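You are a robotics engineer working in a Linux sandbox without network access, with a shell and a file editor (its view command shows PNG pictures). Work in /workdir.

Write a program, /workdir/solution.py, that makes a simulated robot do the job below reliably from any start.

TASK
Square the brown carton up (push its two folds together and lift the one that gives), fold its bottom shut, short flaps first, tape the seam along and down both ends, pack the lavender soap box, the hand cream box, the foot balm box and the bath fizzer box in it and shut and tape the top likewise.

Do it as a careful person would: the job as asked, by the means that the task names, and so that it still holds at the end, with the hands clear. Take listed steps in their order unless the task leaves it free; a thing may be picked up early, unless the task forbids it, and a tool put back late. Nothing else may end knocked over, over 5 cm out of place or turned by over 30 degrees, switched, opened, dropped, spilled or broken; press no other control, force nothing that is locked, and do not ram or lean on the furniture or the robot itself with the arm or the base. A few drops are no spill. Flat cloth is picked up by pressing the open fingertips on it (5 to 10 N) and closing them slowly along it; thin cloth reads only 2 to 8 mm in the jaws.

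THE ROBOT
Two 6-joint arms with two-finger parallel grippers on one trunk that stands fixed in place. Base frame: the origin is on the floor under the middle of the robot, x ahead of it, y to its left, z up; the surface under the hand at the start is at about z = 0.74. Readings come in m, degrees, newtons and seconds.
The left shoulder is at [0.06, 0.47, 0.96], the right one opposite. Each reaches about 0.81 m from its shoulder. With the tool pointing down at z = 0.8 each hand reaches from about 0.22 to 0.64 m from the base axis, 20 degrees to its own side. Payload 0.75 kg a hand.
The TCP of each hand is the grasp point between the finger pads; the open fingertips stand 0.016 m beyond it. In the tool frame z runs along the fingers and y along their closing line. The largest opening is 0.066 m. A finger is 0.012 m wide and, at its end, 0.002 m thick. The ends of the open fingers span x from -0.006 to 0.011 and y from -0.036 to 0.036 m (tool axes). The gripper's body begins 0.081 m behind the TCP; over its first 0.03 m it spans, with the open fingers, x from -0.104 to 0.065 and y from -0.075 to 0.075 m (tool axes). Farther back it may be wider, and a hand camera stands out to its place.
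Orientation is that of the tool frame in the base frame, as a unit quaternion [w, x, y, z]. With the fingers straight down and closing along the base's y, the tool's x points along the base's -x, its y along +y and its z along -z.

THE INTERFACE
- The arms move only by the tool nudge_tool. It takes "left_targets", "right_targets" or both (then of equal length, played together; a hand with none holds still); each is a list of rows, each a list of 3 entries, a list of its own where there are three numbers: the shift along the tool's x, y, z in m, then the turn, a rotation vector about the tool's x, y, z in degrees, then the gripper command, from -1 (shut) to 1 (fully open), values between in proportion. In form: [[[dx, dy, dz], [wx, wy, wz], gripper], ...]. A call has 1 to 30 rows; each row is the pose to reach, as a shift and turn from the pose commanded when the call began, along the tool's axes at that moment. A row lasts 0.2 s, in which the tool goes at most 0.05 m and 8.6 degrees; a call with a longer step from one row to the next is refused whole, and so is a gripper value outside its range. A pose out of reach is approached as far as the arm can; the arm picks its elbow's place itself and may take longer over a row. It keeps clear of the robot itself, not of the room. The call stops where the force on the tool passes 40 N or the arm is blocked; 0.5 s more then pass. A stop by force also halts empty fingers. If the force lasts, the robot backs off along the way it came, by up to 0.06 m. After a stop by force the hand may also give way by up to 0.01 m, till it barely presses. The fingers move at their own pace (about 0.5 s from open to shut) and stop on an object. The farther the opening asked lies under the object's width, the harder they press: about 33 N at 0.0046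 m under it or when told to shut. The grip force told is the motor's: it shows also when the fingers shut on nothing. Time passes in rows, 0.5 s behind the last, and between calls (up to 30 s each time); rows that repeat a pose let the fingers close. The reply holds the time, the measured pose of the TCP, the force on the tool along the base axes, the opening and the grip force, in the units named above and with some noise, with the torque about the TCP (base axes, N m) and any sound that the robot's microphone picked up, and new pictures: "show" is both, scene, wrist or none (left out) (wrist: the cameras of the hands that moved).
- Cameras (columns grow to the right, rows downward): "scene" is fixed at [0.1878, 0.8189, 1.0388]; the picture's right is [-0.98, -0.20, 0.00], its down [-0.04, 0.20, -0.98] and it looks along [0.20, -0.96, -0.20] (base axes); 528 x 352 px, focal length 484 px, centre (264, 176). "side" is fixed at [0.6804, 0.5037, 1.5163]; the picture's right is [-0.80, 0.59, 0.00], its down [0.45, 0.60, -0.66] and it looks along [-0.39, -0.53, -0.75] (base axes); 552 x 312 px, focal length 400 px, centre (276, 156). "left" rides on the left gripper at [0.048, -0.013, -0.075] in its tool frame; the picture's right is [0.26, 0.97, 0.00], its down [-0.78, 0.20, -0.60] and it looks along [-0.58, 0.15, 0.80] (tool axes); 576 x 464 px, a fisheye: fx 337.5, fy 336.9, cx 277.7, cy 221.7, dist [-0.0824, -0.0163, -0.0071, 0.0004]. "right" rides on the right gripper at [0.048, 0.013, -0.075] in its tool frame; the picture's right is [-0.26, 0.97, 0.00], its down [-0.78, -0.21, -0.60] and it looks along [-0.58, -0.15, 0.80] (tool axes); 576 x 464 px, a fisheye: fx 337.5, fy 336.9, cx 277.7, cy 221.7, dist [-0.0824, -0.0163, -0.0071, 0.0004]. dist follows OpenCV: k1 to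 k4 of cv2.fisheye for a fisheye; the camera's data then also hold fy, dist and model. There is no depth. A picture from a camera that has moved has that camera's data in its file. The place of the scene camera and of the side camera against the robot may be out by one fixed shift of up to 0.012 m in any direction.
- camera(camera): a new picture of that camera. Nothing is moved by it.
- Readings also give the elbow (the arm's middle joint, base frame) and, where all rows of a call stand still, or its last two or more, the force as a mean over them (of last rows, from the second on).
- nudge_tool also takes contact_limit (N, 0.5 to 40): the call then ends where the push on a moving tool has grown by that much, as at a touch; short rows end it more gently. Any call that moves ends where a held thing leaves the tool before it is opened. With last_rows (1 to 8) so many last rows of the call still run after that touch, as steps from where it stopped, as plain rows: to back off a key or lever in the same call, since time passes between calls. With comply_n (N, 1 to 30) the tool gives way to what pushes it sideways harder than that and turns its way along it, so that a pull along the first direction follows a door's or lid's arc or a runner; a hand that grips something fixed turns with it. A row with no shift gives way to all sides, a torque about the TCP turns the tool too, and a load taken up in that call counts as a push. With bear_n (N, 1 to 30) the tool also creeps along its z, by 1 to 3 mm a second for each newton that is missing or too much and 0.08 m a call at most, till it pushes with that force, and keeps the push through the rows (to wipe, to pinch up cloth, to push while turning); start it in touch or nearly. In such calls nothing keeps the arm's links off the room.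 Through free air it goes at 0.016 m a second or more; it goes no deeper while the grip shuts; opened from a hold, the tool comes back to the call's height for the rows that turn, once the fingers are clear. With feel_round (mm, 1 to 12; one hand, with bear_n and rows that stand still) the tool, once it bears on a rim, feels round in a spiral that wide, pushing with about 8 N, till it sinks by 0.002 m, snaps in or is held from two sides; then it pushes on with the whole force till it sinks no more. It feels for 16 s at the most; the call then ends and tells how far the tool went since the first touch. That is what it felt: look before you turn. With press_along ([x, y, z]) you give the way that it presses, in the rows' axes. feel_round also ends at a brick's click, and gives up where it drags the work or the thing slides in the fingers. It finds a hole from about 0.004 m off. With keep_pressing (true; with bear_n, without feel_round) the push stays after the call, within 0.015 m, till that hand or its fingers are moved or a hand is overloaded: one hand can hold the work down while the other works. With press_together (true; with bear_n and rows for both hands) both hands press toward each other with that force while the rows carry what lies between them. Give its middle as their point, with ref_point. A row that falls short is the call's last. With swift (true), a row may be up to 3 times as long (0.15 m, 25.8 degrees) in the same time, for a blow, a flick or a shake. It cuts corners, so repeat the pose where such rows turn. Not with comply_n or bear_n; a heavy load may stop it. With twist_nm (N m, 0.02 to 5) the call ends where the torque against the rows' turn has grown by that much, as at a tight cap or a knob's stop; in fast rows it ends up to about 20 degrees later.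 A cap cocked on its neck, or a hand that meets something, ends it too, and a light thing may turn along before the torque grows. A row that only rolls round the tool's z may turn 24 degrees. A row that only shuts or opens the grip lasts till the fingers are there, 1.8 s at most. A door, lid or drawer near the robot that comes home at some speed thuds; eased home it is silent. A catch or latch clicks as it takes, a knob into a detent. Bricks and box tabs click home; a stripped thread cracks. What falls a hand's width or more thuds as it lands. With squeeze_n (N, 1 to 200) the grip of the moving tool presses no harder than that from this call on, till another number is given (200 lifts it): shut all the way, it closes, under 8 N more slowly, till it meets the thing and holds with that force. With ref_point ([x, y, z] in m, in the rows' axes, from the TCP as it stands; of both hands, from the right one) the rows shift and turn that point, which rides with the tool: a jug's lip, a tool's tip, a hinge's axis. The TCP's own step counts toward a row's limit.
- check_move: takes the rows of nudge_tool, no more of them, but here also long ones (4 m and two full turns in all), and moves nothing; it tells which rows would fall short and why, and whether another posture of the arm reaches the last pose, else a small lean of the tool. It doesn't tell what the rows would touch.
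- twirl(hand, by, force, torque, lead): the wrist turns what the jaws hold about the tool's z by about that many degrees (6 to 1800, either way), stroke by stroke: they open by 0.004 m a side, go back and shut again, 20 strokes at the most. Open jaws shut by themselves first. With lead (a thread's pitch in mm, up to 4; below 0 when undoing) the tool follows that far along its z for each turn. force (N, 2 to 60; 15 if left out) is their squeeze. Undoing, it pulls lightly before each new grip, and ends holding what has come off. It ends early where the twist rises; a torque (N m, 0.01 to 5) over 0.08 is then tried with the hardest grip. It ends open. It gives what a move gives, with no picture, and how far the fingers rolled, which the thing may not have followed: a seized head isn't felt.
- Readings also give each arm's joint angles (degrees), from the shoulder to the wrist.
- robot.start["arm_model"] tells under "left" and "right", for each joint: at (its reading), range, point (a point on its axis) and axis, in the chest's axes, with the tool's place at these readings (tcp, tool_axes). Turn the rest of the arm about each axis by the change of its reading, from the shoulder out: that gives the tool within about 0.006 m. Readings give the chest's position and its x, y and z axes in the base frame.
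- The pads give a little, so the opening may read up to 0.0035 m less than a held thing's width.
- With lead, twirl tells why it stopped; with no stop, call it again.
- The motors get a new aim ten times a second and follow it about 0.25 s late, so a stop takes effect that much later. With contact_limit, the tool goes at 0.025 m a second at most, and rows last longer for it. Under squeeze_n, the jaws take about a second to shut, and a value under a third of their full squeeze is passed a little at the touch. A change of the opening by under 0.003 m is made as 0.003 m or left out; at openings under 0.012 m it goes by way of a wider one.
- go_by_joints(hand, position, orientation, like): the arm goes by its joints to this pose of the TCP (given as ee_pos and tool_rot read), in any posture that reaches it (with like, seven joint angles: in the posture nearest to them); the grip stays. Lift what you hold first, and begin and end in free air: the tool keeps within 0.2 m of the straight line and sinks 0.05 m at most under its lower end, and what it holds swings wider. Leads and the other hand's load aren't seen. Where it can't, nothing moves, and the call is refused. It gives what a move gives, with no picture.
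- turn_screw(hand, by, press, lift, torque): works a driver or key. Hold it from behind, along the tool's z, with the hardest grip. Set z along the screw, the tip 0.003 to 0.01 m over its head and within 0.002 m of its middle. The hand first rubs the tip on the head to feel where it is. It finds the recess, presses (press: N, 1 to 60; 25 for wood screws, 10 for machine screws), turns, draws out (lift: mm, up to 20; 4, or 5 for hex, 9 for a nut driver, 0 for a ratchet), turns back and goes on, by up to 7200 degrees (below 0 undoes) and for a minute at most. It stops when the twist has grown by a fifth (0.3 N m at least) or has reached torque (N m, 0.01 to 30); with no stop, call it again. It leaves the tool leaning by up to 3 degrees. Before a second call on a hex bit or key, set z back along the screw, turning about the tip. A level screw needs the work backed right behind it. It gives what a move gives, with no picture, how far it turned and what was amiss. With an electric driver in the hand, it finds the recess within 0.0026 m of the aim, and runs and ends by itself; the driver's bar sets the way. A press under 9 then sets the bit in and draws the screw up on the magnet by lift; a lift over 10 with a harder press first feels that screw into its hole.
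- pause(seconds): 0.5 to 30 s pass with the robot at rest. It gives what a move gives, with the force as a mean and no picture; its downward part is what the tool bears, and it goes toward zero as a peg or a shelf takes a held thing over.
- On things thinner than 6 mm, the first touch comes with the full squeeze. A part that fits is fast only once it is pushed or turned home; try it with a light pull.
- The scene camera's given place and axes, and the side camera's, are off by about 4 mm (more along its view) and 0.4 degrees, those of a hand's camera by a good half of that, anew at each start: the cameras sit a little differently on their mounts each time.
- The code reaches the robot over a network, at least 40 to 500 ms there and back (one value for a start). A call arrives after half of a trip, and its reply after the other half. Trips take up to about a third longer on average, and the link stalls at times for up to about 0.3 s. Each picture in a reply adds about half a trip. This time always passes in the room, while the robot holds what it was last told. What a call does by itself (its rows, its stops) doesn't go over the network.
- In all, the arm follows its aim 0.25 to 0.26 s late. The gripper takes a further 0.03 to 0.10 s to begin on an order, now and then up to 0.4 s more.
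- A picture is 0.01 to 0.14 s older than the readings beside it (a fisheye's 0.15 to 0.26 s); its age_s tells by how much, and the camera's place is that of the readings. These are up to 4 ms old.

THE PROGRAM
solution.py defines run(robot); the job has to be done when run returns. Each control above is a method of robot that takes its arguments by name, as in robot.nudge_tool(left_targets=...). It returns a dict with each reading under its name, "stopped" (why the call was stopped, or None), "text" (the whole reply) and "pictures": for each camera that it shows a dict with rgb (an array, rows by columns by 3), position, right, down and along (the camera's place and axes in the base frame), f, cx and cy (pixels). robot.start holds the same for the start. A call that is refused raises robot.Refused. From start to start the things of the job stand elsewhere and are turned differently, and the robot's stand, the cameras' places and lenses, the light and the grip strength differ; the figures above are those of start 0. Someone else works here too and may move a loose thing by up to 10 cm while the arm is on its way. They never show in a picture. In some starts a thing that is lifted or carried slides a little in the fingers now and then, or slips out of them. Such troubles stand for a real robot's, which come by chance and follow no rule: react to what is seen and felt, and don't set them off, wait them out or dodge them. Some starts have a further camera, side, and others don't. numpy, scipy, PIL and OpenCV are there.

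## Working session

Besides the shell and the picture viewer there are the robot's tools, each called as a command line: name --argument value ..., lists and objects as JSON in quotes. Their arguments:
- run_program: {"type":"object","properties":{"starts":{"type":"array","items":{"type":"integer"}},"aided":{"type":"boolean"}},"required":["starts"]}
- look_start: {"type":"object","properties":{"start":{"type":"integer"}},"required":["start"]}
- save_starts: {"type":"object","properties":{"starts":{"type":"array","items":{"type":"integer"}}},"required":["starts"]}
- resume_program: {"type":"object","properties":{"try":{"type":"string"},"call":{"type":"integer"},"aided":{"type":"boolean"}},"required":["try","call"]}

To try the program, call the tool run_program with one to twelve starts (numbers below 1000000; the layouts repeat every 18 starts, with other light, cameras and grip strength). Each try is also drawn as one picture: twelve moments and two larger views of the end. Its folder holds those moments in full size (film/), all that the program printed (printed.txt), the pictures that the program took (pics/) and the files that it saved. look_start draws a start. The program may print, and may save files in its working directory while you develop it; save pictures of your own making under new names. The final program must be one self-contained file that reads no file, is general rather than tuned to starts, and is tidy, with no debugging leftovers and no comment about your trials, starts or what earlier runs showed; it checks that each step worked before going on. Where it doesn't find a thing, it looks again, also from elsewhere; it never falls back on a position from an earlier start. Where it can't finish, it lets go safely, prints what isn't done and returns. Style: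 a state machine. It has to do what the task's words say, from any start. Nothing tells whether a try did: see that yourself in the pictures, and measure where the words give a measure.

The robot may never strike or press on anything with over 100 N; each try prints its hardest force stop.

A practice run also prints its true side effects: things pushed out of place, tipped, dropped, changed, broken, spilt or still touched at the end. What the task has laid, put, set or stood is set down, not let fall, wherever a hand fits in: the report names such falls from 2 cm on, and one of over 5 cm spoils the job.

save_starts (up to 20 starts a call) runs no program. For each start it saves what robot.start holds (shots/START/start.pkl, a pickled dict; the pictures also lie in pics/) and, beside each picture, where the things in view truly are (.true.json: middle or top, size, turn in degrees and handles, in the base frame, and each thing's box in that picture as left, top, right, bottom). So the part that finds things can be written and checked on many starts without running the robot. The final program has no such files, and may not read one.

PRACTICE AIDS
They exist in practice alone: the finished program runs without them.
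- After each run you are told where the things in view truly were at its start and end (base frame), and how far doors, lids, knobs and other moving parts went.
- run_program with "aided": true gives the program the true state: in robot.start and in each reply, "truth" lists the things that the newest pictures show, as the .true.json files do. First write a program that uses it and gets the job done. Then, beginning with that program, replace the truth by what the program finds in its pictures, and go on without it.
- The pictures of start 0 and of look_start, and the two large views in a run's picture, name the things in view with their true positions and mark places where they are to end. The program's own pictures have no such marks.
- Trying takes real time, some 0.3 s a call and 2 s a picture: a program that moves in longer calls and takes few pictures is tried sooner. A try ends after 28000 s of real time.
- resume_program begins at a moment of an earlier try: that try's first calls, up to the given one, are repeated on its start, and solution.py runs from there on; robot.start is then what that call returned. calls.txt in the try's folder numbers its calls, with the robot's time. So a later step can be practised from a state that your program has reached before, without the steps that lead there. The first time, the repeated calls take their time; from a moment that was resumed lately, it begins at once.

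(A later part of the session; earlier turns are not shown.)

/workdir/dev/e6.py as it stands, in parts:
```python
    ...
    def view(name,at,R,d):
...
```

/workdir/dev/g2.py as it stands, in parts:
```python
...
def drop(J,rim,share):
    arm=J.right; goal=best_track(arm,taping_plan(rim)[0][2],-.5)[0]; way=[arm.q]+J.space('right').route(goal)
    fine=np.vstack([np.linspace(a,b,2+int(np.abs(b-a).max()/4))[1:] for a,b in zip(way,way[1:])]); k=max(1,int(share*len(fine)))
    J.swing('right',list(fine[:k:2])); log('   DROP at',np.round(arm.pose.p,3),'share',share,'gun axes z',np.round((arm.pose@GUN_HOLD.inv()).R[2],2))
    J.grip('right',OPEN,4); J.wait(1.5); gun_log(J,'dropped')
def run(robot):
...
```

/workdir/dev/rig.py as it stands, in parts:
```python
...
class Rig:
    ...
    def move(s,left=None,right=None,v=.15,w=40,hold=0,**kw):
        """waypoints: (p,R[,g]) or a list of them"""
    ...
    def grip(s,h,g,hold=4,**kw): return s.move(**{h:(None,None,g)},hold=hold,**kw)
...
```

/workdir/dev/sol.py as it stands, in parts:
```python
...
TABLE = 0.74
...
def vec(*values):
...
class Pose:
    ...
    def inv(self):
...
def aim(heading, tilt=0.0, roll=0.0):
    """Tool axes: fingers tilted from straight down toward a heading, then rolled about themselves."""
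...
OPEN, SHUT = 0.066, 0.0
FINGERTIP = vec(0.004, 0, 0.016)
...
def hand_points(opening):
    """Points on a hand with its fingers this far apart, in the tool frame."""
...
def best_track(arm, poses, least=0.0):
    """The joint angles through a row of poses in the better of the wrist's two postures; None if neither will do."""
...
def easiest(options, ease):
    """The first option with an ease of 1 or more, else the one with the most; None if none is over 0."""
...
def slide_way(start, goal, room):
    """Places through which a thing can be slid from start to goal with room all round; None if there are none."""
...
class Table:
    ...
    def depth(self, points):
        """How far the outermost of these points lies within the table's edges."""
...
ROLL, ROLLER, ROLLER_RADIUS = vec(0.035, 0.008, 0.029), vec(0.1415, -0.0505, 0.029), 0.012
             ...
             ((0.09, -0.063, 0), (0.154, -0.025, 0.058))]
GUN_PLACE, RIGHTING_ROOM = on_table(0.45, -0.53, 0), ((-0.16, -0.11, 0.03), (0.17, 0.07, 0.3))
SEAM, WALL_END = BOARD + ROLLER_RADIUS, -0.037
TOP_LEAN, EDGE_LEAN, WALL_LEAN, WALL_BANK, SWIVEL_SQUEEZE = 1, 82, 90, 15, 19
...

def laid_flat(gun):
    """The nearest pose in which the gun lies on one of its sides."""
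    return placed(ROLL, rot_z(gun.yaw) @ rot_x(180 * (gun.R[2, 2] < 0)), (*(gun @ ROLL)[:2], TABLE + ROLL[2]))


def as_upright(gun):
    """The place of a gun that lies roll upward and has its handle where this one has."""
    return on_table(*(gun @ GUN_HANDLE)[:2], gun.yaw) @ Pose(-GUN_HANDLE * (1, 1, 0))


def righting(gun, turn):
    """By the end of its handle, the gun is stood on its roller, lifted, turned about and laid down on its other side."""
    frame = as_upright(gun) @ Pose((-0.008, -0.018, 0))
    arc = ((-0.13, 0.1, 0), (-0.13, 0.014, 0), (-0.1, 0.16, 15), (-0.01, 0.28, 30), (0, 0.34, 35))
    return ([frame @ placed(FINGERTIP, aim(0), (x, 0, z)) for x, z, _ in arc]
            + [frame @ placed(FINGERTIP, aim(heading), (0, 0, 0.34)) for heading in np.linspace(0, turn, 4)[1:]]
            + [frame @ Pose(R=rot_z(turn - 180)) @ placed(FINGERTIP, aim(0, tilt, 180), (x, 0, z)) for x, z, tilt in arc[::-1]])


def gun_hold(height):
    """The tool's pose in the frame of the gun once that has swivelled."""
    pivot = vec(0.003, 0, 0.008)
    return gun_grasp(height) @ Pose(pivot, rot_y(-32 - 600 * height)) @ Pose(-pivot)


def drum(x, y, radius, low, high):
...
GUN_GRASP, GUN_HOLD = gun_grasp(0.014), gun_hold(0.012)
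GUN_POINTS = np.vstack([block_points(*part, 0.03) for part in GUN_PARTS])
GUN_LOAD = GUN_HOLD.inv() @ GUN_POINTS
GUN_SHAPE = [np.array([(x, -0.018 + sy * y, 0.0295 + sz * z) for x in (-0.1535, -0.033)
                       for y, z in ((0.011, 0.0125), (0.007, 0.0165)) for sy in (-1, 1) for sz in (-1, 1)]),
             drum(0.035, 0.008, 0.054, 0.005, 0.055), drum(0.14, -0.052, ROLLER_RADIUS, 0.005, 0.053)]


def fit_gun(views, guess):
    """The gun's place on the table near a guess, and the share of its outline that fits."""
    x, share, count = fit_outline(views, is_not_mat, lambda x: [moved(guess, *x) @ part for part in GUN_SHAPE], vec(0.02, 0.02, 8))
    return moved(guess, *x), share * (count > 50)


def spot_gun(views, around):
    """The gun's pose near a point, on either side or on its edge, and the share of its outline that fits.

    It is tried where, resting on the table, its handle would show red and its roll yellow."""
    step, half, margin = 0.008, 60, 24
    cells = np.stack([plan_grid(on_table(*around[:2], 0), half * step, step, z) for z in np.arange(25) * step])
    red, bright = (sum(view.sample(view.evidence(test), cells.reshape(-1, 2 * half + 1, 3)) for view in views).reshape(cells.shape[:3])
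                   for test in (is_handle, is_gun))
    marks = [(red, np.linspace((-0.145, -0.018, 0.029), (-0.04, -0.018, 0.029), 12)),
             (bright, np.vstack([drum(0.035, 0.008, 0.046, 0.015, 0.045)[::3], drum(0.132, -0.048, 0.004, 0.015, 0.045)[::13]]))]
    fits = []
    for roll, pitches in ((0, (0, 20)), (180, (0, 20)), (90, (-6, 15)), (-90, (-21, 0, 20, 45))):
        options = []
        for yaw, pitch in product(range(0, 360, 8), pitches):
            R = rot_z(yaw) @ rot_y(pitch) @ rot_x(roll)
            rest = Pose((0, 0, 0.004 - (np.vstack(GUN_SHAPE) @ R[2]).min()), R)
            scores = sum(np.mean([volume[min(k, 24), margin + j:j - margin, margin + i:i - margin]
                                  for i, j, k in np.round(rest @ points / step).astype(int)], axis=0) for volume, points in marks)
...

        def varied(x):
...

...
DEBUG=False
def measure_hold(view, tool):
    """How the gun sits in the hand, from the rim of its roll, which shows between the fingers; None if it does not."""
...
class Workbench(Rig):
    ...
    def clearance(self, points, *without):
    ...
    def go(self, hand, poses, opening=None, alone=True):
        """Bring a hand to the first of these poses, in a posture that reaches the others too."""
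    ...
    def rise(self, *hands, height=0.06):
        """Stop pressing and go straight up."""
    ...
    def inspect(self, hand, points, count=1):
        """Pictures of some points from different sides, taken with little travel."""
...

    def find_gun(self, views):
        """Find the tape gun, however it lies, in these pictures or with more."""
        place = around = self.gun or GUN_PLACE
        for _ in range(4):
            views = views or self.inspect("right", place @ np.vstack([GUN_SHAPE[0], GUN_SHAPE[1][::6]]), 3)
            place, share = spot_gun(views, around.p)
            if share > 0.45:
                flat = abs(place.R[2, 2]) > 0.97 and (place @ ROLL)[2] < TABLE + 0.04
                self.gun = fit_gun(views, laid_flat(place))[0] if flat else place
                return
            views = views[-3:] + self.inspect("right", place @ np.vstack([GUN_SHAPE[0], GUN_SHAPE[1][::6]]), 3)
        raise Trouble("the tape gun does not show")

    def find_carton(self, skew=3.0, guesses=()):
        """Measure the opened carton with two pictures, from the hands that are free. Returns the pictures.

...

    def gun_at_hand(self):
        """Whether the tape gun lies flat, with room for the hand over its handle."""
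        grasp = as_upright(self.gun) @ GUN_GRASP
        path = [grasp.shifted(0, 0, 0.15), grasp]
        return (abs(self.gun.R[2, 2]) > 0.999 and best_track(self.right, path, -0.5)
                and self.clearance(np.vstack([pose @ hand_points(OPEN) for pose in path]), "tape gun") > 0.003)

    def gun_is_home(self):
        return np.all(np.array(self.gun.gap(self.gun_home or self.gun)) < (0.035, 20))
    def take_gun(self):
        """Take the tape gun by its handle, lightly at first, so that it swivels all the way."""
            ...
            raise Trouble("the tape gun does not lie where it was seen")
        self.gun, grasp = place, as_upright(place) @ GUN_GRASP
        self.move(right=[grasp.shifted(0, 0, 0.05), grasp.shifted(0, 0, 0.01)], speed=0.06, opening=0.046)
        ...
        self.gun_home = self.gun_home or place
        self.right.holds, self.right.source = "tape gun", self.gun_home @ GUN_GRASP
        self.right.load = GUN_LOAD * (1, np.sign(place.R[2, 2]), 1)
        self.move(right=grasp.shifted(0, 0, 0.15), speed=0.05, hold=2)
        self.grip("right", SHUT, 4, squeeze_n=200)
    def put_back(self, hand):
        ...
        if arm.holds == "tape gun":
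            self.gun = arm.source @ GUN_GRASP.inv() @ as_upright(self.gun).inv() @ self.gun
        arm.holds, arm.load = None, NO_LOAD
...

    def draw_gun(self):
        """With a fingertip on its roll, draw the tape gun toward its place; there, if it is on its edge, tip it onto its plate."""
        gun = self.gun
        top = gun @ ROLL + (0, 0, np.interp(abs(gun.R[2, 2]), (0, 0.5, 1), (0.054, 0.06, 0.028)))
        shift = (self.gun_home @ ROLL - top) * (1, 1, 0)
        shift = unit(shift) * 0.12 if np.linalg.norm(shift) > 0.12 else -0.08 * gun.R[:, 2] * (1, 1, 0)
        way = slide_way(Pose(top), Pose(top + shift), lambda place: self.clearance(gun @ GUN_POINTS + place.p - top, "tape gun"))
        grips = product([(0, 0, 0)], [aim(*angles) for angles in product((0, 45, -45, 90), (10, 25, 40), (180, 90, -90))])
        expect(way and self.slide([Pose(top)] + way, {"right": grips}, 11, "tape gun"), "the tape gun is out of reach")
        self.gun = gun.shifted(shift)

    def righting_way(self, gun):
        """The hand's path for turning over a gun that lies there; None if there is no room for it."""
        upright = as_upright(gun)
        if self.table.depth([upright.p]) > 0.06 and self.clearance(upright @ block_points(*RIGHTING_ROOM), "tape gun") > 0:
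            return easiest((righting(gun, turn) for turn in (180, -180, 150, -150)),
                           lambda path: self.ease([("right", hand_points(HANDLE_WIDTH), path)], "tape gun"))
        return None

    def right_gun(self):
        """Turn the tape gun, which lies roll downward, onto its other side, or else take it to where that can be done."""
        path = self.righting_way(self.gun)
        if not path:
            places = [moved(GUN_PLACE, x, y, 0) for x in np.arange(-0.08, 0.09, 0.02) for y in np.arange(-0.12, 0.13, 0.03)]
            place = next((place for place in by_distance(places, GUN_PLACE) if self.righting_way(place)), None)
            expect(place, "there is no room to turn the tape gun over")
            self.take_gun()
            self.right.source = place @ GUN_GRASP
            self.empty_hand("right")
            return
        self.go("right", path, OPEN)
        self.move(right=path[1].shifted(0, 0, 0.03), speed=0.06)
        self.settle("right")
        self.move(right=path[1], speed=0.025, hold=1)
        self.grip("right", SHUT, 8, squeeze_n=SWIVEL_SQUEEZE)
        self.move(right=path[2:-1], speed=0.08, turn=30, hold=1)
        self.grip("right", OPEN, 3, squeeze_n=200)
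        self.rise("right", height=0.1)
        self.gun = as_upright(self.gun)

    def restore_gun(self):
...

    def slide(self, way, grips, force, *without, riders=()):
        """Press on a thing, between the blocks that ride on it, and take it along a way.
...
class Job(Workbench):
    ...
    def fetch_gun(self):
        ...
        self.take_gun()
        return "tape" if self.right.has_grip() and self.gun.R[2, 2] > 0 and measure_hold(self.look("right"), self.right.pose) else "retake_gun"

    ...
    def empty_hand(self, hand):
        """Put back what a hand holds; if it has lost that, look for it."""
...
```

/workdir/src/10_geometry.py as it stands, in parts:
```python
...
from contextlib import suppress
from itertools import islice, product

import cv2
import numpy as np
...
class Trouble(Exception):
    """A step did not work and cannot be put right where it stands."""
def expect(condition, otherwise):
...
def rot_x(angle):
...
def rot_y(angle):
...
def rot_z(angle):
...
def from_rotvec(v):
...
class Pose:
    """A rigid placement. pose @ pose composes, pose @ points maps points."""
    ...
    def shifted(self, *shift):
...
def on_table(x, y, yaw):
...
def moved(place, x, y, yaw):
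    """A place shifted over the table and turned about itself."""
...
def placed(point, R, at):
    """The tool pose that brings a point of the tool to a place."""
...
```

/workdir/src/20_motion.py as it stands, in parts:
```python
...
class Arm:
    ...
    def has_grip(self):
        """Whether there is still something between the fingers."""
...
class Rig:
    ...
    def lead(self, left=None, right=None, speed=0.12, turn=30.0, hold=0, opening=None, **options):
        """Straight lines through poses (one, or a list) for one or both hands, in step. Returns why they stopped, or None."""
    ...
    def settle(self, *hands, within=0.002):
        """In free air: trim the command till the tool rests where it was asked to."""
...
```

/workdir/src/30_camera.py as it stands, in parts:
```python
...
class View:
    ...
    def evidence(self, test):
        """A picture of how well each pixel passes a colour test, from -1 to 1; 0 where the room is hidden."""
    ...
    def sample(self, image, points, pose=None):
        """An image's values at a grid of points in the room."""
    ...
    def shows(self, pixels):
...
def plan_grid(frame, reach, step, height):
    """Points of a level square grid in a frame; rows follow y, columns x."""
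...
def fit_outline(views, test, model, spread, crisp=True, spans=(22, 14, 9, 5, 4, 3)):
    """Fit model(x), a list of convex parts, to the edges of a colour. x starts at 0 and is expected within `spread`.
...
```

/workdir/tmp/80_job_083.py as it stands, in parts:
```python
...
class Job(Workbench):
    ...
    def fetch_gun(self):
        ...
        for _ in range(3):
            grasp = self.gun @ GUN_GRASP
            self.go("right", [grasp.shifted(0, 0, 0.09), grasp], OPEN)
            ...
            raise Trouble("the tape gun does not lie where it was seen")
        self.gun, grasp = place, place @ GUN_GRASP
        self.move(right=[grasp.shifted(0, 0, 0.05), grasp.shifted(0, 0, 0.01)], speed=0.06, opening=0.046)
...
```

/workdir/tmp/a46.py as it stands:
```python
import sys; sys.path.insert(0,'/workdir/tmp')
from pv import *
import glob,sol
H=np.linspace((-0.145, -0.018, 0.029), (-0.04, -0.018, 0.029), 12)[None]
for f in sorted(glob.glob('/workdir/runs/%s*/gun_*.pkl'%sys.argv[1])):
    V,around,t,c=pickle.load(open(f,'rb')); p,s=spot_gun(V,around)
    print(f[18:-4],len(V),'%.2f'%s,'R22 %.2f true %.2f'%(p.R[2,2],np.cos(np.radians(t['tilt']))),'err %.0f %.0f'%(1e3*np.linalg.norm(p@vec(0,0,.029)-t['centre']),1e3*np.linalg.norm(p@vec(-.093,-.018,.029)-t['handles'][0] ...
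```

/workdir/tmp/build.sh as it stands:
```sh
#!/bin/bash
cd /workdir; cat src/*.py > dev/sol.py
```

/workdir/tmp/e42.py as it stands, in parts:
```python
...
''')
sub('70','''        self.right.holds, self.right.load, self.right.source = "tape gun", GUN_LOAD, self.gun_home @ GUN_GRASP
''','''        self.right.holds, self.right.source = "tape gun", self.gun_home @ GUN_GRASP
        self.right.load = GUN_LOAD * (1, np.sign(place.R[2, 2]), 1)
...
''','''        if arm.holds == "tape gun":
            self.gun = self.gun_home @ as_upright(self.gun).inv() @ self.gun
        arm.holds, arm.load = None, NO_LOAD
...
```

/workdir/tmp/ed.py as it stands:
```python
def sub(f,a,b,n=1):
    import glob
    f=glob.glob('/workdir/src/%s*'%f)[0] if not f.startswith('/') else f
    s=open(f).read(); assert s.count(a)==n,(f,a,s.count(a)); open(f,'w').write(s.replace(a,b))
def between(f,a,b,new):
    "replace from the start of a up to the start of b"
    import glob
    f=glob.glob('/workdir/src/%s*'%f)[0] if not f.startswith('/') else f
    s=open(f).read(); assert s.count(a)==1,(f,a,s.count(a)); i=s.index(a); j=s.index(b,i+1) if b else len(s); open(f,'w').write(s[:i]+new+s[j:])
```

```bash
cd /workdir; cat > tmp/e44.py <<'E'
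from ed import *
between('65','def spot_gun(views, around):','def measure_hold(','''def gun_guesses(views, around):
    """Poses near a point in which the gun would rest on the table and show a red handle and a yellow roll, the likeliest first."""
    step, half, margin = 0.008, 60, 24
    cells = np.stack([plan_grid(on_table(*around[:2], 0), half * step, step, z) for z in np.arange(25) * step])
    handle, head = (sum(view.sample(view.evidence(test), cells.reshape(-1, 2 * half + 1, 3)) for view in views).reshape(cells.shape[:3])
                    for test in (is_handle, is_gun))
    middles = cells[0, margin:-margin, margin:-margin].reshape(-1, 3)

    def best_place(R):
        rest = Pose((0, 0, 0.004 - (np.vstack(GUN_SHAPE) @ R[2]).min()), R)
        scores = sum(np.mean([volume[min(k, 24), margin + j:j - margin, margin + i:i - margin]
                              for i, j, k in np.round(rest @ points / step).astype(int)], axis=0)
                     for volume, points in ((handle, HANDLE_LINE), (head, HEAD_POINTS)))
        return scores.max() / len(views), rest.shifted(middles[scores.argmax()])

    guesses = [max((best_place(rot_z(yaw) @ rot_y(pitch) @ rot_x(roll)) for yaw in range(0, 360, 8) for pitch in pitches), key=itemgetter(0))
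               for roll, pitches in RESTS.items()]
    return sorted(guesses, key=itemgetter(0), reverse=True)


def spot_gun(views, around):
    """The gun's pose, however it lies, and the share of its outline that fits, which counts less if its handle hardly shows."""
    fits = []
    for score, guess in gun_guesses(views, around)[:4]:
        def varied(x):
            return guess @ Pose(x[:3], from_rotvec(x[3:]))

        x, share, _ = fit_outline(views, is_gun, lambda x: [varied(x) @ part for part in GUN_SHAPE], vec(0.01, 0.01, 0.01, 8, 6, 6))
        red = sum(view.sample(view.evidence(is_handle), varied(x) @ HANDLE_LINE[None]).mean() for view in views)
        fits.append((share + score, varied(x), share * min(red / 1.5, 1)))
    return max(fits, key=itemgetter(0))[1:]


''')
sub('65','''def fit_gun(views, guess):''','''HANDLE_LINE = np.linspace((-0.145, -0.018, 0.029), (-0.04, -0.018, 0.029), 12)
HEAD_POINTS = np.vstack([drum(0.035, 0.008, 0.046, 0.015, 0.045)[::3], drum(0.132, -0.048, 0.004, 0.015, 0.045)[::13]])
RESTS = {0: (0, 20), 180: (0, 20), 90: (-6, 15), -90: (-21, 0, 20, 45), -130: (-15, 5, 25), -50: (-15, 5, 25)}  # pitches by roll


def fit_gun(views, guess):''')
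sub('65','''(0.14, -0.052, ROLLER_RADIUS, 0.005, 0.053)]


HANDLE''','''(0.14, -0.052, ROLLER_RADIUS, 0.005, 0.053)]
HANDLE''')
sub('10','''from itertools import islice, product
''','''from itertools import islice, product
from operator import itemgetter
''')
between('65','def laid_flat(gun):','def gun_hold(','''def laid_flat(gun):
    """The nearest pose in which the gun lies on one of its sides."""
    return placed(ROLL, rot_z(gun.yaw) @ rot_x(180 * (gun.R[2, 2] < 0)), (*(gun @ ROLL)[:2], TABLE + ROLL[2]))


def righting(gun, roll, heading, way):
    """By the end of its handle, a gun that lies roll downward is stood on its roller, lifted, turned about and laid down.

    Returns the hand's path, and where the gun then lies."""
    before = on_table(*(gun @ GUN_PIVOT)[:2], gun.yaw)
    after, turn = on_table(*before.p[:2], heading), way * (way * (heading - gun.yaw + 180) % 360)
    arc = ((-0.13, 0.1, 0), (-0.13, 0.014, 0), (-0.1, 0.16, 15), (-0.01, 0.28, 30), (0, 0.34, 35))
    return ([before @ placed(FINGERTIP, aim(0, 0, roll), (x, 0, z)) for x, z, _ in arc]
            + [before @ placed(FINGERTIP, aim(angle, 0, roll), (0, 0, 0.34)) for angle in np.linspace(0, turn, 7)[1:]]
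            + [after @ placed(FINGERTIP, aim(0, tilt, roll + 180), (x, 0, z)) for x, z, tilt in arc[::-1]]), after @ Pose(-GUN_PIVOT)


''')
sub('65','''GUN_PLACE, RIGHTING_ROOM = on_table(0.45, -0.53, 0), ((-0.16, -0.11, 0.03), (0.17, 0.07, 0.3))''','''GUN_PLACE, GUN_PIVOT = on_table(0.44, -0.53, 0), vec(-0.008, -0.018, 0)''')
between('70','    def find_gun(self, views):','    def find_carton(','''    def find_gun(self, views):
        """Find the tape gun, however it lies, in these pictures or with more."""
        place = around = self.gun or GUN_PLACE
        marks = np.vstack([GUN_SHAPE[0], GUN_SHAPE[1][::6]])
        for shift in ((0, 0), (0.05, 0.17), (0, -0.17), (-0.12, 0), (0.05, 0.3), (0, 0)):
            views = views[-12 if place is around else -3:] + (self.inspect("right", place @ marks, 3) if len(views) < 7 else [])
            found, share = spot_gun(views, around.p)
            if share > 0.5:
                flat = abs(found.R[2, 2]) > 0.97 and (found @ ROLL)[2] < TABLE + 0.04
                self.gun = fit_gun(views, laid_flat(found))[0] if flat else found
                return
            views, place = views[-3:], found if share > 0.2 else moved(around, *shift, 0)
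        raise Trouble("the tape gun does not show")

''')
sub('70','''            views = views[-12 if place is around else -3:] + (self.inspect("right", place @ marks, 3) if len(views) < 7 else [])
''','''            if len(views) < 7:
                views = views + self.inspect("right", place @ marks, 3)
''')
between('70','    def gun_at_hand(self):','    def gun_is_home(','''    def gun_at_hand(self):
        """Whether the tape gun lies roll upward, with room for the hand over its handle."""
        path = [self.gun @ GUN_GRASP.shifted(0, 0, height) for height in (0.15, 0)]
        return (self.gun.R[2, 2] > 0.999 and best_track(self.right, path, -0.5)
                and self.clearance(np.vstack([pose @ hand_points(OPEN) for pose in path]), "tape gun") > 0.003)

''')
sub('70','grasp = as_upright(self.gun) @ GUN_GRASP','grasp = self.gun @ GUN_GRASP')
sub('70','place, as_upright(place) @ GUN_GRASP','place, place @ GUN_GRASP')
sub('70','''        self.right.holds, self.right.source = "tape gun", self.gun_home @ GUN_GRASP
        self.right.load = GUN_LOAD * (1, np.sign(place.R[2, 2]), 1)
''','''        self.right.holds, self.right.load, self.right.source = "tape gun", GUN_LOAD, self.gun_home @ GUN_GRASP
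''')
sub('70','self.gun = arm.source @ GUN_GRASP.inv() @ as_upright(self.gun).inv() @ self.gun','self.gun = self.gun_home')
sub('80',' and self.gun.R[2, 2] > 0 and',' and')
between('70','    def draw_gun(self):','    def slide(self','''    def draw_gun(self):
        """With a fingertip on its roll, draw the tape gun into the open; if it stands on its edge, tip it over to where there is room."""
        gun, lean = self.gun, abs(self.gun.R[2, 2])
        top = gun @ ROLL + (0, 0, np.interp(lean, (0, 0.5, 1), (0.054, 0.06, 0.028)))

        def room(shift):
            return self.clearance(gun @ GUN_POINTS + shift, "tape gun")

        if lean < 0.3:
            shift = max((side * gun.R[:, 2] * (1, 1, 0) for side in (-0.07, 0.06)), key=lambda shift: min(room(shift), 0.01))
            way = [Pose(top + shift)]
        else:
            shift = (GUN_PLACE.p - top) * (1, 1, 0)
            shift *= min(0.18 / np.linalg.norm(shift), 1)
            way = slide_way(Pose(top), Pose(top + shift), lambda place: room(place.p - top))
        grips = product([(0, 0, 0)], [aim(*angles) for angles in product((0, 45, -45, 90), (10, 25, 40), (180, 90, -90))])
        expect(way and self.slide([Pose(top)] + way, {"right": grips}, 11, "tape gun"), "the tape gun is out of reach")
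        self.gun = gun.shifted(shift)

    def right_gun(self):
        """Turn the tape gun over where it lies. Returns False if it does not lie flat on its roll, or if there is no room."""
        def ease(option):
            path, place = option
            swept = np.vstack([place @ GUN_POINTS, place @ drum(0, -0.018, 0.09, 0.04, 0.25)])
            return (self.table.depth([place.p]) > 0.05 and self.clearance(swept, "tape gun") > 0.005
                    and self.ease([("right", hand_points(0.046), path)], "tape gun"))

        options = (righting(self.gun, roll, heading, way) for heading in (0, -30, 30, -60, -90) for roll in (0, 180) for way in (1, -1))
        option = self.gun.R[2, 2] < -0.999 and easiest(options, ease)
        if not option:
            return False
        path, place = option
        self.go("right", path, OPEN)
        self.move(right=path[1].shifted(0, 0, 0.04), speed=0.06)
        self.settle("right")
        self.move(right=path[1], speed=0.025, hold=1)
        self.grip("right", SHUT, 8, squeeze_n=SWIVEL_SQUEEZE)
        expect(self.right.has_grip(), "the fingers are not on the gun's handle")
        self.lead(right=path[2:-1], speed=0.08, hold=1, contact_limit=20)
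        self.grip("right", OPEN, 3, squeeze_n=200)
        self.rise("right", height=0.06)
        self.gun = place
        return True

    def restore_gun(self):
        """See that the tape gun lies in its place. If it has fallen, bring it there and lay it roll upward."""
        for _ in range(9):
            self.find_gun([])
            if self.gun_is_home():
                return
            if self.gun_at_hand():
                self.take_gun()
                self.empty_hand("right")
            elif not self.right_gun():
                self.draw_gun()
        raise Trouble("the tape gun is not back in its place")

''')
sub('70','self.lead(right=path[2:-1], speed=0.08, hold=1, contact_limit=20)','self.move(right=path[2:-1], speed=0.08, hold=1)')
E
cd tmp && python3 e44.py; cd ..; bash tmp/build.sh; python3 tmp/a46.py 100 | awk '{print $1,$3,$5,$7,$9}' | column -c 160; sed -i "s/J.grip('right',OPEN,4); J.wait(1.5); gun_log/J.grip('right',OPEN,4); J.wait(1.5); J.grip('right',SHUT,4); gun_log/" dev/g2.py; grep -n "def empty_hand" src/*.py
```

```text
src/80_job.py:455:    def empty_hand(self, hand):bash: column: command not found
```

```bash
cd /workdir; python3 tmp/a46.py 100 | awk '{printf "%s %s %s/%s e%s; ", $1,$3,$5,$7,$9}'
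```

```text
start1/gun_127 0.15 -0.84/0.00 e502; start1/gun_149 0.76 -0.01/0.00 e15; start1/gun_169 0.75 -0.00/0.00 e14; start1/gun_189 0.18 0.01/0.00 e15; start1/gun_209 0.69 -0.03/0.00 e15; start1/gun_229 0.65 0.01/0.00 e15; start1/gun_249 0.70 0.00/0.00 e15; start1/gun_269 0.71 0.01/0.00 e15; start17/gun_127 0.27 -0.52/-0.52 e4; start17/gun_136 0.54 -0.51/-0.52 e4; start17/gun_156 0.66 -0.56/-0.57 e2; start17/gun_179 0.59 -1.00/-1.00 e1; start17/gun_206 0.74 -1.00/-1.00 e7; start17/gun_225 0.75 1.00/1.00 e6; start17/gun_250 0.81 1.00/1.00 e6; start17/gun_281 0.44 -0.47/-0.50 e7; start17/gun_302 0.60 -1.00/-1.00 e2; start17/gun_321 0.61 -1.00/-1.00 e2; start3/gun_111 -0.07 -0.21/0.00 e215; start3/gun_120 0.03 -0.43/0.00 e119; start3/gun_129 0.04 0.27/0.00 e108; start3/gun_138 0.02 0.98/0.00 e111; start6/gun_134 0.15 -1.00/-1.00 e7; start6/gun_151 0.67 -1.00/-1.00 e10; start6/gun_169 0.64 -1.00/-1.00 e10; start6/gun_189 0.66 -1.00/-1.00 e10; start6/gun_209 0.67 -1.00/-1.00 e9; start6/gun_230 0.65 -1.00/-1.00 e9; start6/gun_250 0.61 -1.00/-1.00 e10; start6/gun_273 0.62 -1.00/-1.00 e10; 
```

run_program --starts '[1,6,14,3]' --aided true

```text
start 1: the program ran to its end; ended at 228 s after 104 calls; force stops 0; side effects: none; picture: runs/101_start1/film.png
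truly, at the start (base frame, m): brown carton middle [0.446, -0.038, 0.742], turned -105.0 degrees; lavender soap box middle [0.355, 0.338, 0.759], turned -62.0 degrees; brown carton inside top [0.403, -0.027, 0.813], turned -105.0 degrees; hand cream box middle [0.432, 0.373, 0.761], turned -62.0 degrees; foot balm box middle [0.416, 0.214, 0.758], turned -62.0 degrees; bath fizzer box middle [0.494, 0.247, 0.769], turned -62.0 degrees; brown carton left bottom flap middle [0.374, 0.012, 0.748], turned to 0.0 degrees (shut 90.0, open 0.0); brown carton front bottom flap middle [0.362, -0.016, 0.742], turned to 0.0 degrees (shut 90.0, open 0.0); brown carton left wall middle [0.454, -0.009, 0.748], turned to 2.0 degrees (shut 90.0, open 0.0); brown carton back bottom flap middle [0.327, -0.152, 0.751], turned to 0.0 degrees (shut 90.0, open 0.0); brown carton back wall middle [0.41, -0.174, 0.751], turned to 178.0 degrees (shut 90.0, open 0.0); brown carton right bottom flap middle [0.323, -0.182, 0.744], turned to -0.0 degrees (shut 90.0, open 0.0); brown carton left top flap middle [0.533, -0.03, 0.748], turned to 0.0 degrees (shut 90.0, open 0.0); brown carton front top flap middle [0.529, -0.06, 0.742], turned to 0.0 degrees (shut 90.0, open 0.0); brown carton right wall middle [0.402, -0.203, 0.744], turned to 2.0 degrees (shut 90.0, open 0.0); brown carton back top flap middle [0.494, -0.196, 0.751], turned to 0.0 degrees (shut 90.0, open 0.0)
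truly, at the end (base frame, m): brown carton middle [0.446, -0.038, 0.742], turned -105.0 degrees; lavender soap box middle [0.355, 0.338, 0.759], turned -62.0 degrees; brown carton inside top [0.403, -0.027, 0.813], turned -105.0 degrees; hand cream box middle [0.432, 0.373, 0.761], turned -62.0 degrees; foot balm box middle [0.416, 0.214, 0.758], turned -62.0 degrees; bath fizzer box middle [0.494, 0.247, 0.769], turned -62.0 degrees; tape gun middle [0.463, -0.429, 0.769], turned -1.0 degrees; brown carton right top flap middle [0.482, -0.224, 0.744], turned to -0.0 degrees (shut 90.0, open 0.0); brown carton right wall middle [0.402, -0.203, 0.744], turned to 2.0 degrees (shut 90.0, open 0.0); brown carton back top flap middle [0.494, -0.196, 0.751], turned to 0.0 degrees (shut 90.0, open 0.0); brown carton back wall middle [0.41, -0.174, 0.751], turned to 178.0 degrees (shut 90.0, open 0.0); brown carton right bottom flap middle [0.323, -0.182, 0.744], turned to -0.0 degrees (shut 90.0, open 0.0); brown carton back bottom flap middle [0.327, -0.152, 0.751], turned to 0.0 degrees (shut 90.0, open 0.0); grey gift tray middle [0.422, 0.297, 0.746], turned -62.0 degrees; brown carton front top flap middle [0.529, -0.06, 0.742], turned to 0.0 degrees (shut 90.0, open 0.0); brown carton left top flap middle [0.533, -0.03, 0.748], turned to 0.0 degrees (shut 90.0, open 0.0)
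truly, parts that move: brown carton left bottom flap turns from 90 (shut) to 0 (open) degrees: 0 at the start, 0 to 0 on the way, 0 at the end; brown carton front bottom flap turns from 90 (shut) to 0 (open) degrees: 0 at the start, 0 to 0 on the way, 0 at the end; brown carton left wall turns from 90 (shut) to 0 (open) degrees: 2 at the start, 2 to 2 on the way, 2 at the end; brown carton back bottom flap turns from 90 (shut) to 0 (open) degrees: 0 at the start, 0 to 0 on the way, 0 at the end; brown carton back wall turns from 90 (shut) to 0 (open) degrees: 178 at the start, 178 to 178 on the way, 178 at the end; brown carton right bottom flap turns from 90 (shut) to 0 (open) degrees: -0 at the start, -0 to -0 on the way, -0 at the end; brown carton left top flap turns from 90 (shut) to 0 (open) degrees: 0 at the start, 0 to 0 on the way, 0 at the end; brown carton front top flap turns from 90 (shut) to 0 (open) degrees: 0 at the start, 0 to 0 on the way, 0 at the end

start 6: the program ran to its end; ended at 483 s after 261 calls; force stops 0; side effects: none; picture: runs/101_start6/film.png
truly, at the start (base frame, m): brown carton middle [0.36, -0.14, 0.742], turned -118.0 degrees; lavender soap box middle [0.466, 0.273, 0.759], turned 172.0 degrees; brown carton inside top [0.321, -0.119, 0.813], turned -118.0 degrees; hand cream box middle [0.449, 0.189, 0.761], turned 172.0 degrees; foot balm box middle [0.33, 0.296, 0.758], turned 172.0 degrees; bath fizzer box middle [0.311, 0.213, 0.769], turned 172.0 degrees; grey gift tray middle [0.393, 0.242, 0.746], turned 172.0 degrees; brown carton left bottom flap middle [0.302, -0.075, 0.748], turned to 0.0 degrees (shut 90.0, open 0.0); brown carton front bottom flap middle [0.284, -0.099, 0.742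], turned to 0.0 degrees (shut 90.0, open 0.0); brown carton left wall middle [0.374, -0.114, 0.748], turned to 2.0 degrees (shut 90.0, open 0.0); brown carton back bottom flap middle [0.217, -0.222, 0.751], turned to 0.0 degrees (shut 90.0, open 0.0); brown carton back wall middle [0.293, -0.263, 0.751], turned to 178.0 degrees (shut 90.0, open 0.0); brown carton right bottom flap middle [0.206, -0.251, 0.744], turned to -0.0 degrees (shut 90.0, open 0.0); brown carton left top flap middle [0.447, -0.153, 0.748], turned to 0.0 degrees (shut 90.0, open 0.0); brown carton front top flap middle [0.436, -0.182, 0.742], turned to 0.0 degrees (shut 90.0, open 0.0); brown carton right wall middle [0.279, -0.29, 0.744], turned to 2.0 degrees (shut 90.0, open 0.0)
truly, at the end (base frame, m): brown carton middle [0.36, -0.14, 0.742], turned -118.0 degrees; lavender soap box middle [0.466, 0.273, 0.759], turned 172.0 degrees; brown carton inside top [0.321, -0.119, 0.813], turned -118.0 degrees; hand cream box middle [0.449, 0.189, 0.761], turned 172.0 degrees; foot balm box middle [0.33, 0.296, 0.758], turned 172.0 degrees; bath fizzer box middle [0.311, 0.213, 0.769], turned 172.0 degrees; brown carton back top flap middle [0.369, -0.305, 0.751], turned to 0.0 degrees (shut 90.0, open 0.0); brown carton right top flap middle [0.351, -0.329, 0.744], turned to -0.0 degrees (shut 90.0, open 0.0); brown carton back wall middle [0.293, -0.263, 0.751], turned to 178.0 degrees (shut 90.0, open 0.0); brown carton right wall middle [0.279, -0.29, 0.744], turned to 2.0 degrees (shut 90.0, open 0.0); brown carton front top flap middle [0.436, -0.182, 0.742], turned to 0.0 degrees (shut 90.0, open 0.0); brown carton back bottom flap middle [0.217, -0.222, 0.751], turned to 0.0 degrees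 (shut 90.0, open 0.0); brown carton right bottom flap middle [0.206, -0.251, 0.744], turned to -0.0 degrees (shut 90.0, open 0.0); brown carton left top flap middle [0.447, -0.153, 0.748], turned to 0.0 degrees (shut 90.0, open 0.0); brown carton left wall middle [0.374, -0.114, 0.748], turned to 2.0 degrees (shut 90.0, open 0.0); brown carton front bottom flap middle [0.284, -0.099, 0.742], turned to 0.0 degrees (shut 90.0, open 0.0)
truly, parts that move: brown carton left bottom flap turns from 90 (shut) to 0 (open) degrees: 0 at the start, 0 to 0 on the way, 0 at the end; brown carton front bottom flap turns from 90 (shut) to 0 (open) degrees: 0 at the start, 0 to 0 on the way, 0 at the end; brown carton left wall turns from 90 (shut) to 0 (open) degrees: 2 at the start, 2 to 2 on the way, 2 at the end; brown carton back bottom flap turns from 90 (shut) to 0 (open) degrees: 0 at the start, 0 to 0 on the way, 0 at the end; brown carton back wall turns from 90 (shut) to 0 (open) degrees: 178 at the start, 178 to 178 on the way, 178 at the end; brown carton right bottom flap turns from 90 (shut) to 0 (open) degrees: -0 at the start, -0 to -0 on the way, -0 at the end; brown carton left top flap turns from 90 (shut) to 0 (open) degrees: 0 at the start, 0 to 0 on the way, 0 at the end; brown carton front top flap turns from 90 (shut) to 0 (open) degrees: 0 at the start, 0 to 0 on the way, 0 at the end

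start 14: the program ran to its end; ended at 372 s after 167 calls; force stops 0; side effects: none; picture: runs/101_start14/film.png
truly, at the start (base frame, m): brown carton middle [0.365, -0.209, 0.742], turned -107.0 degrees; lavender soap box middle [0.522, 0.079, 0.759], turned 95.0 degrees; brown carton inside top [0.323, -0.196, 0.813], turned -107.0 degrees; hand cream box middle [0.437, 0.078, 0.761], turned 95.0 degrees; foot balm box middle [0.516, 0.217, 0.758], turned 95.0 degrees; bath fizzer box middle [0.431, 0.218, 0.769], turned 95.0 degrees; grey gift tray middle [0.477, 0.144, 0.746], turned 95.0 degrees; brown carton left wall middle [0.374, -0.18, 0.748], turned to 2.0 degrees (shut 90.0, open 0.0); brown carton left bottom flap middle [0.295, -0.156, 0.748], turned to 0.0 degrees (shut 90.0, open 0.0); brown carton front bottom flap middle [0.283, -0.184, 0.742], turned to 0.0 degrees (shut 90.0, open 0.0); brown carton left top flap middle [0.453, -0.203, 0.748], turned to 0.0 degrees (shut 90.0, open 0.0); brown carton back wall middle [0.325, -0.343, 0.751], turned to 178.0 degrees (shut 90.0, open 0.0); brown carton front top flap middle [0.448, -0.233, 0.742], turned to 0.0 degrees (shut 90.0, open 0.0); red pajama shorts middle [0.689, 0.11, 0.773], its own corners (two of the hem, then the upper outer ends) [[0.643, 0.121, 0.741], [0.652, -0.009, 0.741], [0.756, -0.008, 0.746], [0.782, 0.14, 0.742]], the middle of its top edge [0.709, 0.035, 0.741], 18% lying open; brown carton back bottom flap middle [0.243, -0.318, 0.751], turned to 0.0 degrees (shut 90.0, open 0.0); brown carton back top flap middle [0.408, -0.368, 0.751], turned to 0.0 degrees (shut 90.0, open 0.0)
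truly, at the end (base frame, m): brown carton middle [0.338, -0.353, 0.742], turned -120.0 degrees; lavender soap box middle [0.522, 0.079, 0.759], turned 95.0 degrees; brown carton inside top [0.299, -0.33, 0.813], turned -120.0 degrees; hand cream box middle [0.437, 0.078, 0.761], turned 95.0 degrees; foot balm box middle [0.516, 0.217, 0.758], turned 95.0 degrees; bath fizzer box middle [0.431, 0.218, 0.769], turned 95.0 degrees; tape gun middle [0.525, -0.257, 0.769], turned 157.0 degrees; brown carton left top flap middle [0.424, -0.368, 0.748], turned to 0.3 degrees (shut 90.0, open 0.0); carton leaflet middle [0.745, -0.391, 0.873], turned -111.0 degrees; brown carton front top flap middle [0.412, -0.396, 0.742], turned to 0.0 degrees (shut 90.0, open 0.0); brown carton left wall middle [0.353, -0.327, 0.748], turned to 2.0 degrees (shut 90.0, open 0.0); brown carton left bottom flap middle [0.282, -0.285, 0.748], turned to 0.0 degrees (shut 90.0, open 0.0); brown carton front bottom flap middle [0.263, -0.309, 0.742], turned to 0.1 degrees (shut 90.0, open 0.0); brown carton back top flap middle [0.342, -0.517, 0.751], turned to 0.0 degrees (shut 90.0, open 0.0); brown carton back wall middle [0.267, -0.474, 0.751], turned to 178.0 degrees (shut 90.0, open 0.0); brown carton right top flap middle [0.323, -0.541, 0.744], turned to 0.0 degrees (shut 90.0, open 0.0)
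truly, parts that move: brown carton left wall turns from 90 (shut) to 0 (open) degrees: 2 at the start, 2 to 2 on the way, 2 at the end; brown carton left bottom flap turns from 90 (shut) to 0 (open) degrees: 0 at the start, 0 to 0 on the way, 0 at the end; brown carton front bottom flap turns from 90 (shut) to 0 (open) degrees: 0 at the start, 0 to 0.1 on the way, 0.1 at the end; brown carton left top flap turns from 90 (shut) to 0 (open) degrees: 0 at the start, 0 to 0.3 on the way, 0.3 at the end; brown carton back wall turns from 90 (shut) to 0 (open) degrees: 178 at the start, 178 to 178 on the way, 178 at the end; brown carton front top flap turns from 90 (shut) to 0 (open) degrees: 0 at the start, 0 to 0.2 on the way, 0 at the end; brown carton back bottom flap turns from 90 (shut) to 0 (open) degrees: 0 at the start, 0 to 0 on the way, 0 at the end; brown carton back top flap turns from 90 (shut) to 0 (open) degrees: 0 at the start, 0 to 0 on the way, 0 at the end

start 3: the program ran to its end; ended at 839 s after 449 calls; force stops 0; side effects: none; picture: runs/101_start3/film.png
truly, at the start (base frame, m): lavender soap box middle [0.347, 0.253, 0.759], turned -85.0 degrees; brown carton inside top [0.427, -0.112, 0.813], turned -103.0 degrees; hand cream box middle [0.432, 0.255, 0.761], turned -85.0 degrees; foot balm box middle [0.355, 0.115, 0.758], turned -85.0 degrees; bath fizzer box middle [0.44, 0.115, 0.769], turned -85.0 degrees; brown carton front bottom flap middle [0.386, -0.103, 0.742], turned to 0.0 degrees (shut 90.0, open 0.0); brown carton left bottom flap middle [0.396, -0.074, 0.748], turned to 0.0 degrees (shut 90.0, open 0.0); brown carton back bottom flap middle [0.355, -0.239, 0.751], turned to 0.0 degrees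 (shut 90.0, open 0.0); brown carton right bottom flap middle [0.352, -0.269, 0.744], turned to -0.0 degrees (shut 90.0, open 0.0); brown carton left wall middle [0.477, -0.092, 0.748], turned to 2.0 degrees (shut 90.0, open 0.0); brown carton back wall middle [0.439, -0.258, 0.751], turned to 178.0 degrees (shut 90.0, open 0.0); brown carton left top flap middle [0.557, -0.11, 0.748], turned to 0.0 degrees (shut 90.0, open 0.0); brown carton front top flap middle [0.554, -0.141, 0.742], turned to 0.0 degrees (shut 90.0, open 0.0); brown carton back top flap middle [0.524, -0.277, 0.751], turned to 0.0 degrees (shut 90.0, open 0.0); grey gift tray middle [0.393, 0.189, 0.746], turned -85.0 degrees
truly, at the end (base frame, m): brown carton middle [0.47, -0.126, 0.742], turned -116.0 degrees; lavender soap box middle [0.347, 0.253, 0.759], turned -85.0 degrees; brown carton inside top [0.43, -0.106, 0.813], turned -116.0 degrees; hand cream box middle [0.432, 0.255, 0.761], turned -85.0 degrees; foot balm box middle [0.355, 0.115, 0.758], turned -85.0 degrees; bath fizzer box middle [0.44, 0.115, 0.769], turned -85.0 degrees; brown carton right top flap middle [0.47, -0.315, 0.744], turned to -0.1 degrees (shut 90.0, open 0.0); brown carton back top flap middle [0.486, -0.29, 0.75], turned to 0.5 degrees (shut 90.0, open 0.0); tape gun middle [0.461, -0.495, 0.769], turned -86.0 degrees; brown carton right wall middle [0.395, -0.279, 0.744], turned to 2.0 degrees (shut 90.0, open 0.0); brown carton back wall middle [0.409, -0.252, 0.751], turned to 178.0 degrees (shut 90.0, open 0.0); brown carton right bottom flap middle [0.322, -0.242, 0.744], turned to 0.1 degrees (shut 90.0, open 0.0); brown carton back bottom flap middle [0.331, -0.214, 0.75], turned to 0.3 degrees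 (shut 90.0, open 0.0); brown carton front top flap middle [0.548, -0.164, 0.742], turned to 0.1 degrees (shut 90.0, open 0.0); brown carton left top flap middle [0.558, -0.135, 0.748], turned to 0.4 degrees (shut 90.0, open 0.0); brown carton left wall middle [0.484, -0.099, 0.748], turned to 2.0 degrees (shut 90.0, open 0.0)
truly, parts that move: brown carton front bottom flap turns from 90 (shut) to 0 (open) degrees: 0 at the start, 0 to 0.1 on the way, 0 at the end; brown carton left bottom flap turns from 90 (shut) to 0 (open) degrees: 0 at the start, 0 to 0.3 on the way, 0.3 at the end; brown carton back bottom flap turns from 90 (shut) to 0 (open) degrees: 0 at the start, 0 to 0.3 on the way, 0.3 at the end; brown carton right bottom flap turns from 90 (shut) to 0 (open) degrees: -0 at the start, -0 to 0.1 on the way, 0.1 at the end; brown carton left wall turns from 90 (shut) to 0 (open) degrees: 2 at the start, 2 to 2 on the way, 2 at the end; brown carton back wall turns from 90 (shut) to 0 (open) degrees: 178 at the start, 178 to 178 on the way, 178 at the end; brown carton left top flap turns from 90 (shut) to 0 (open) degrees: 0 at the start, 0 to 0.6 on the way, 0.4 at the end; brown carton front top flap turns from 90 (shut) to 0 (open) degrees: 0 at the start, 0 to 0.1 on the way, 0.1 at the end
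```

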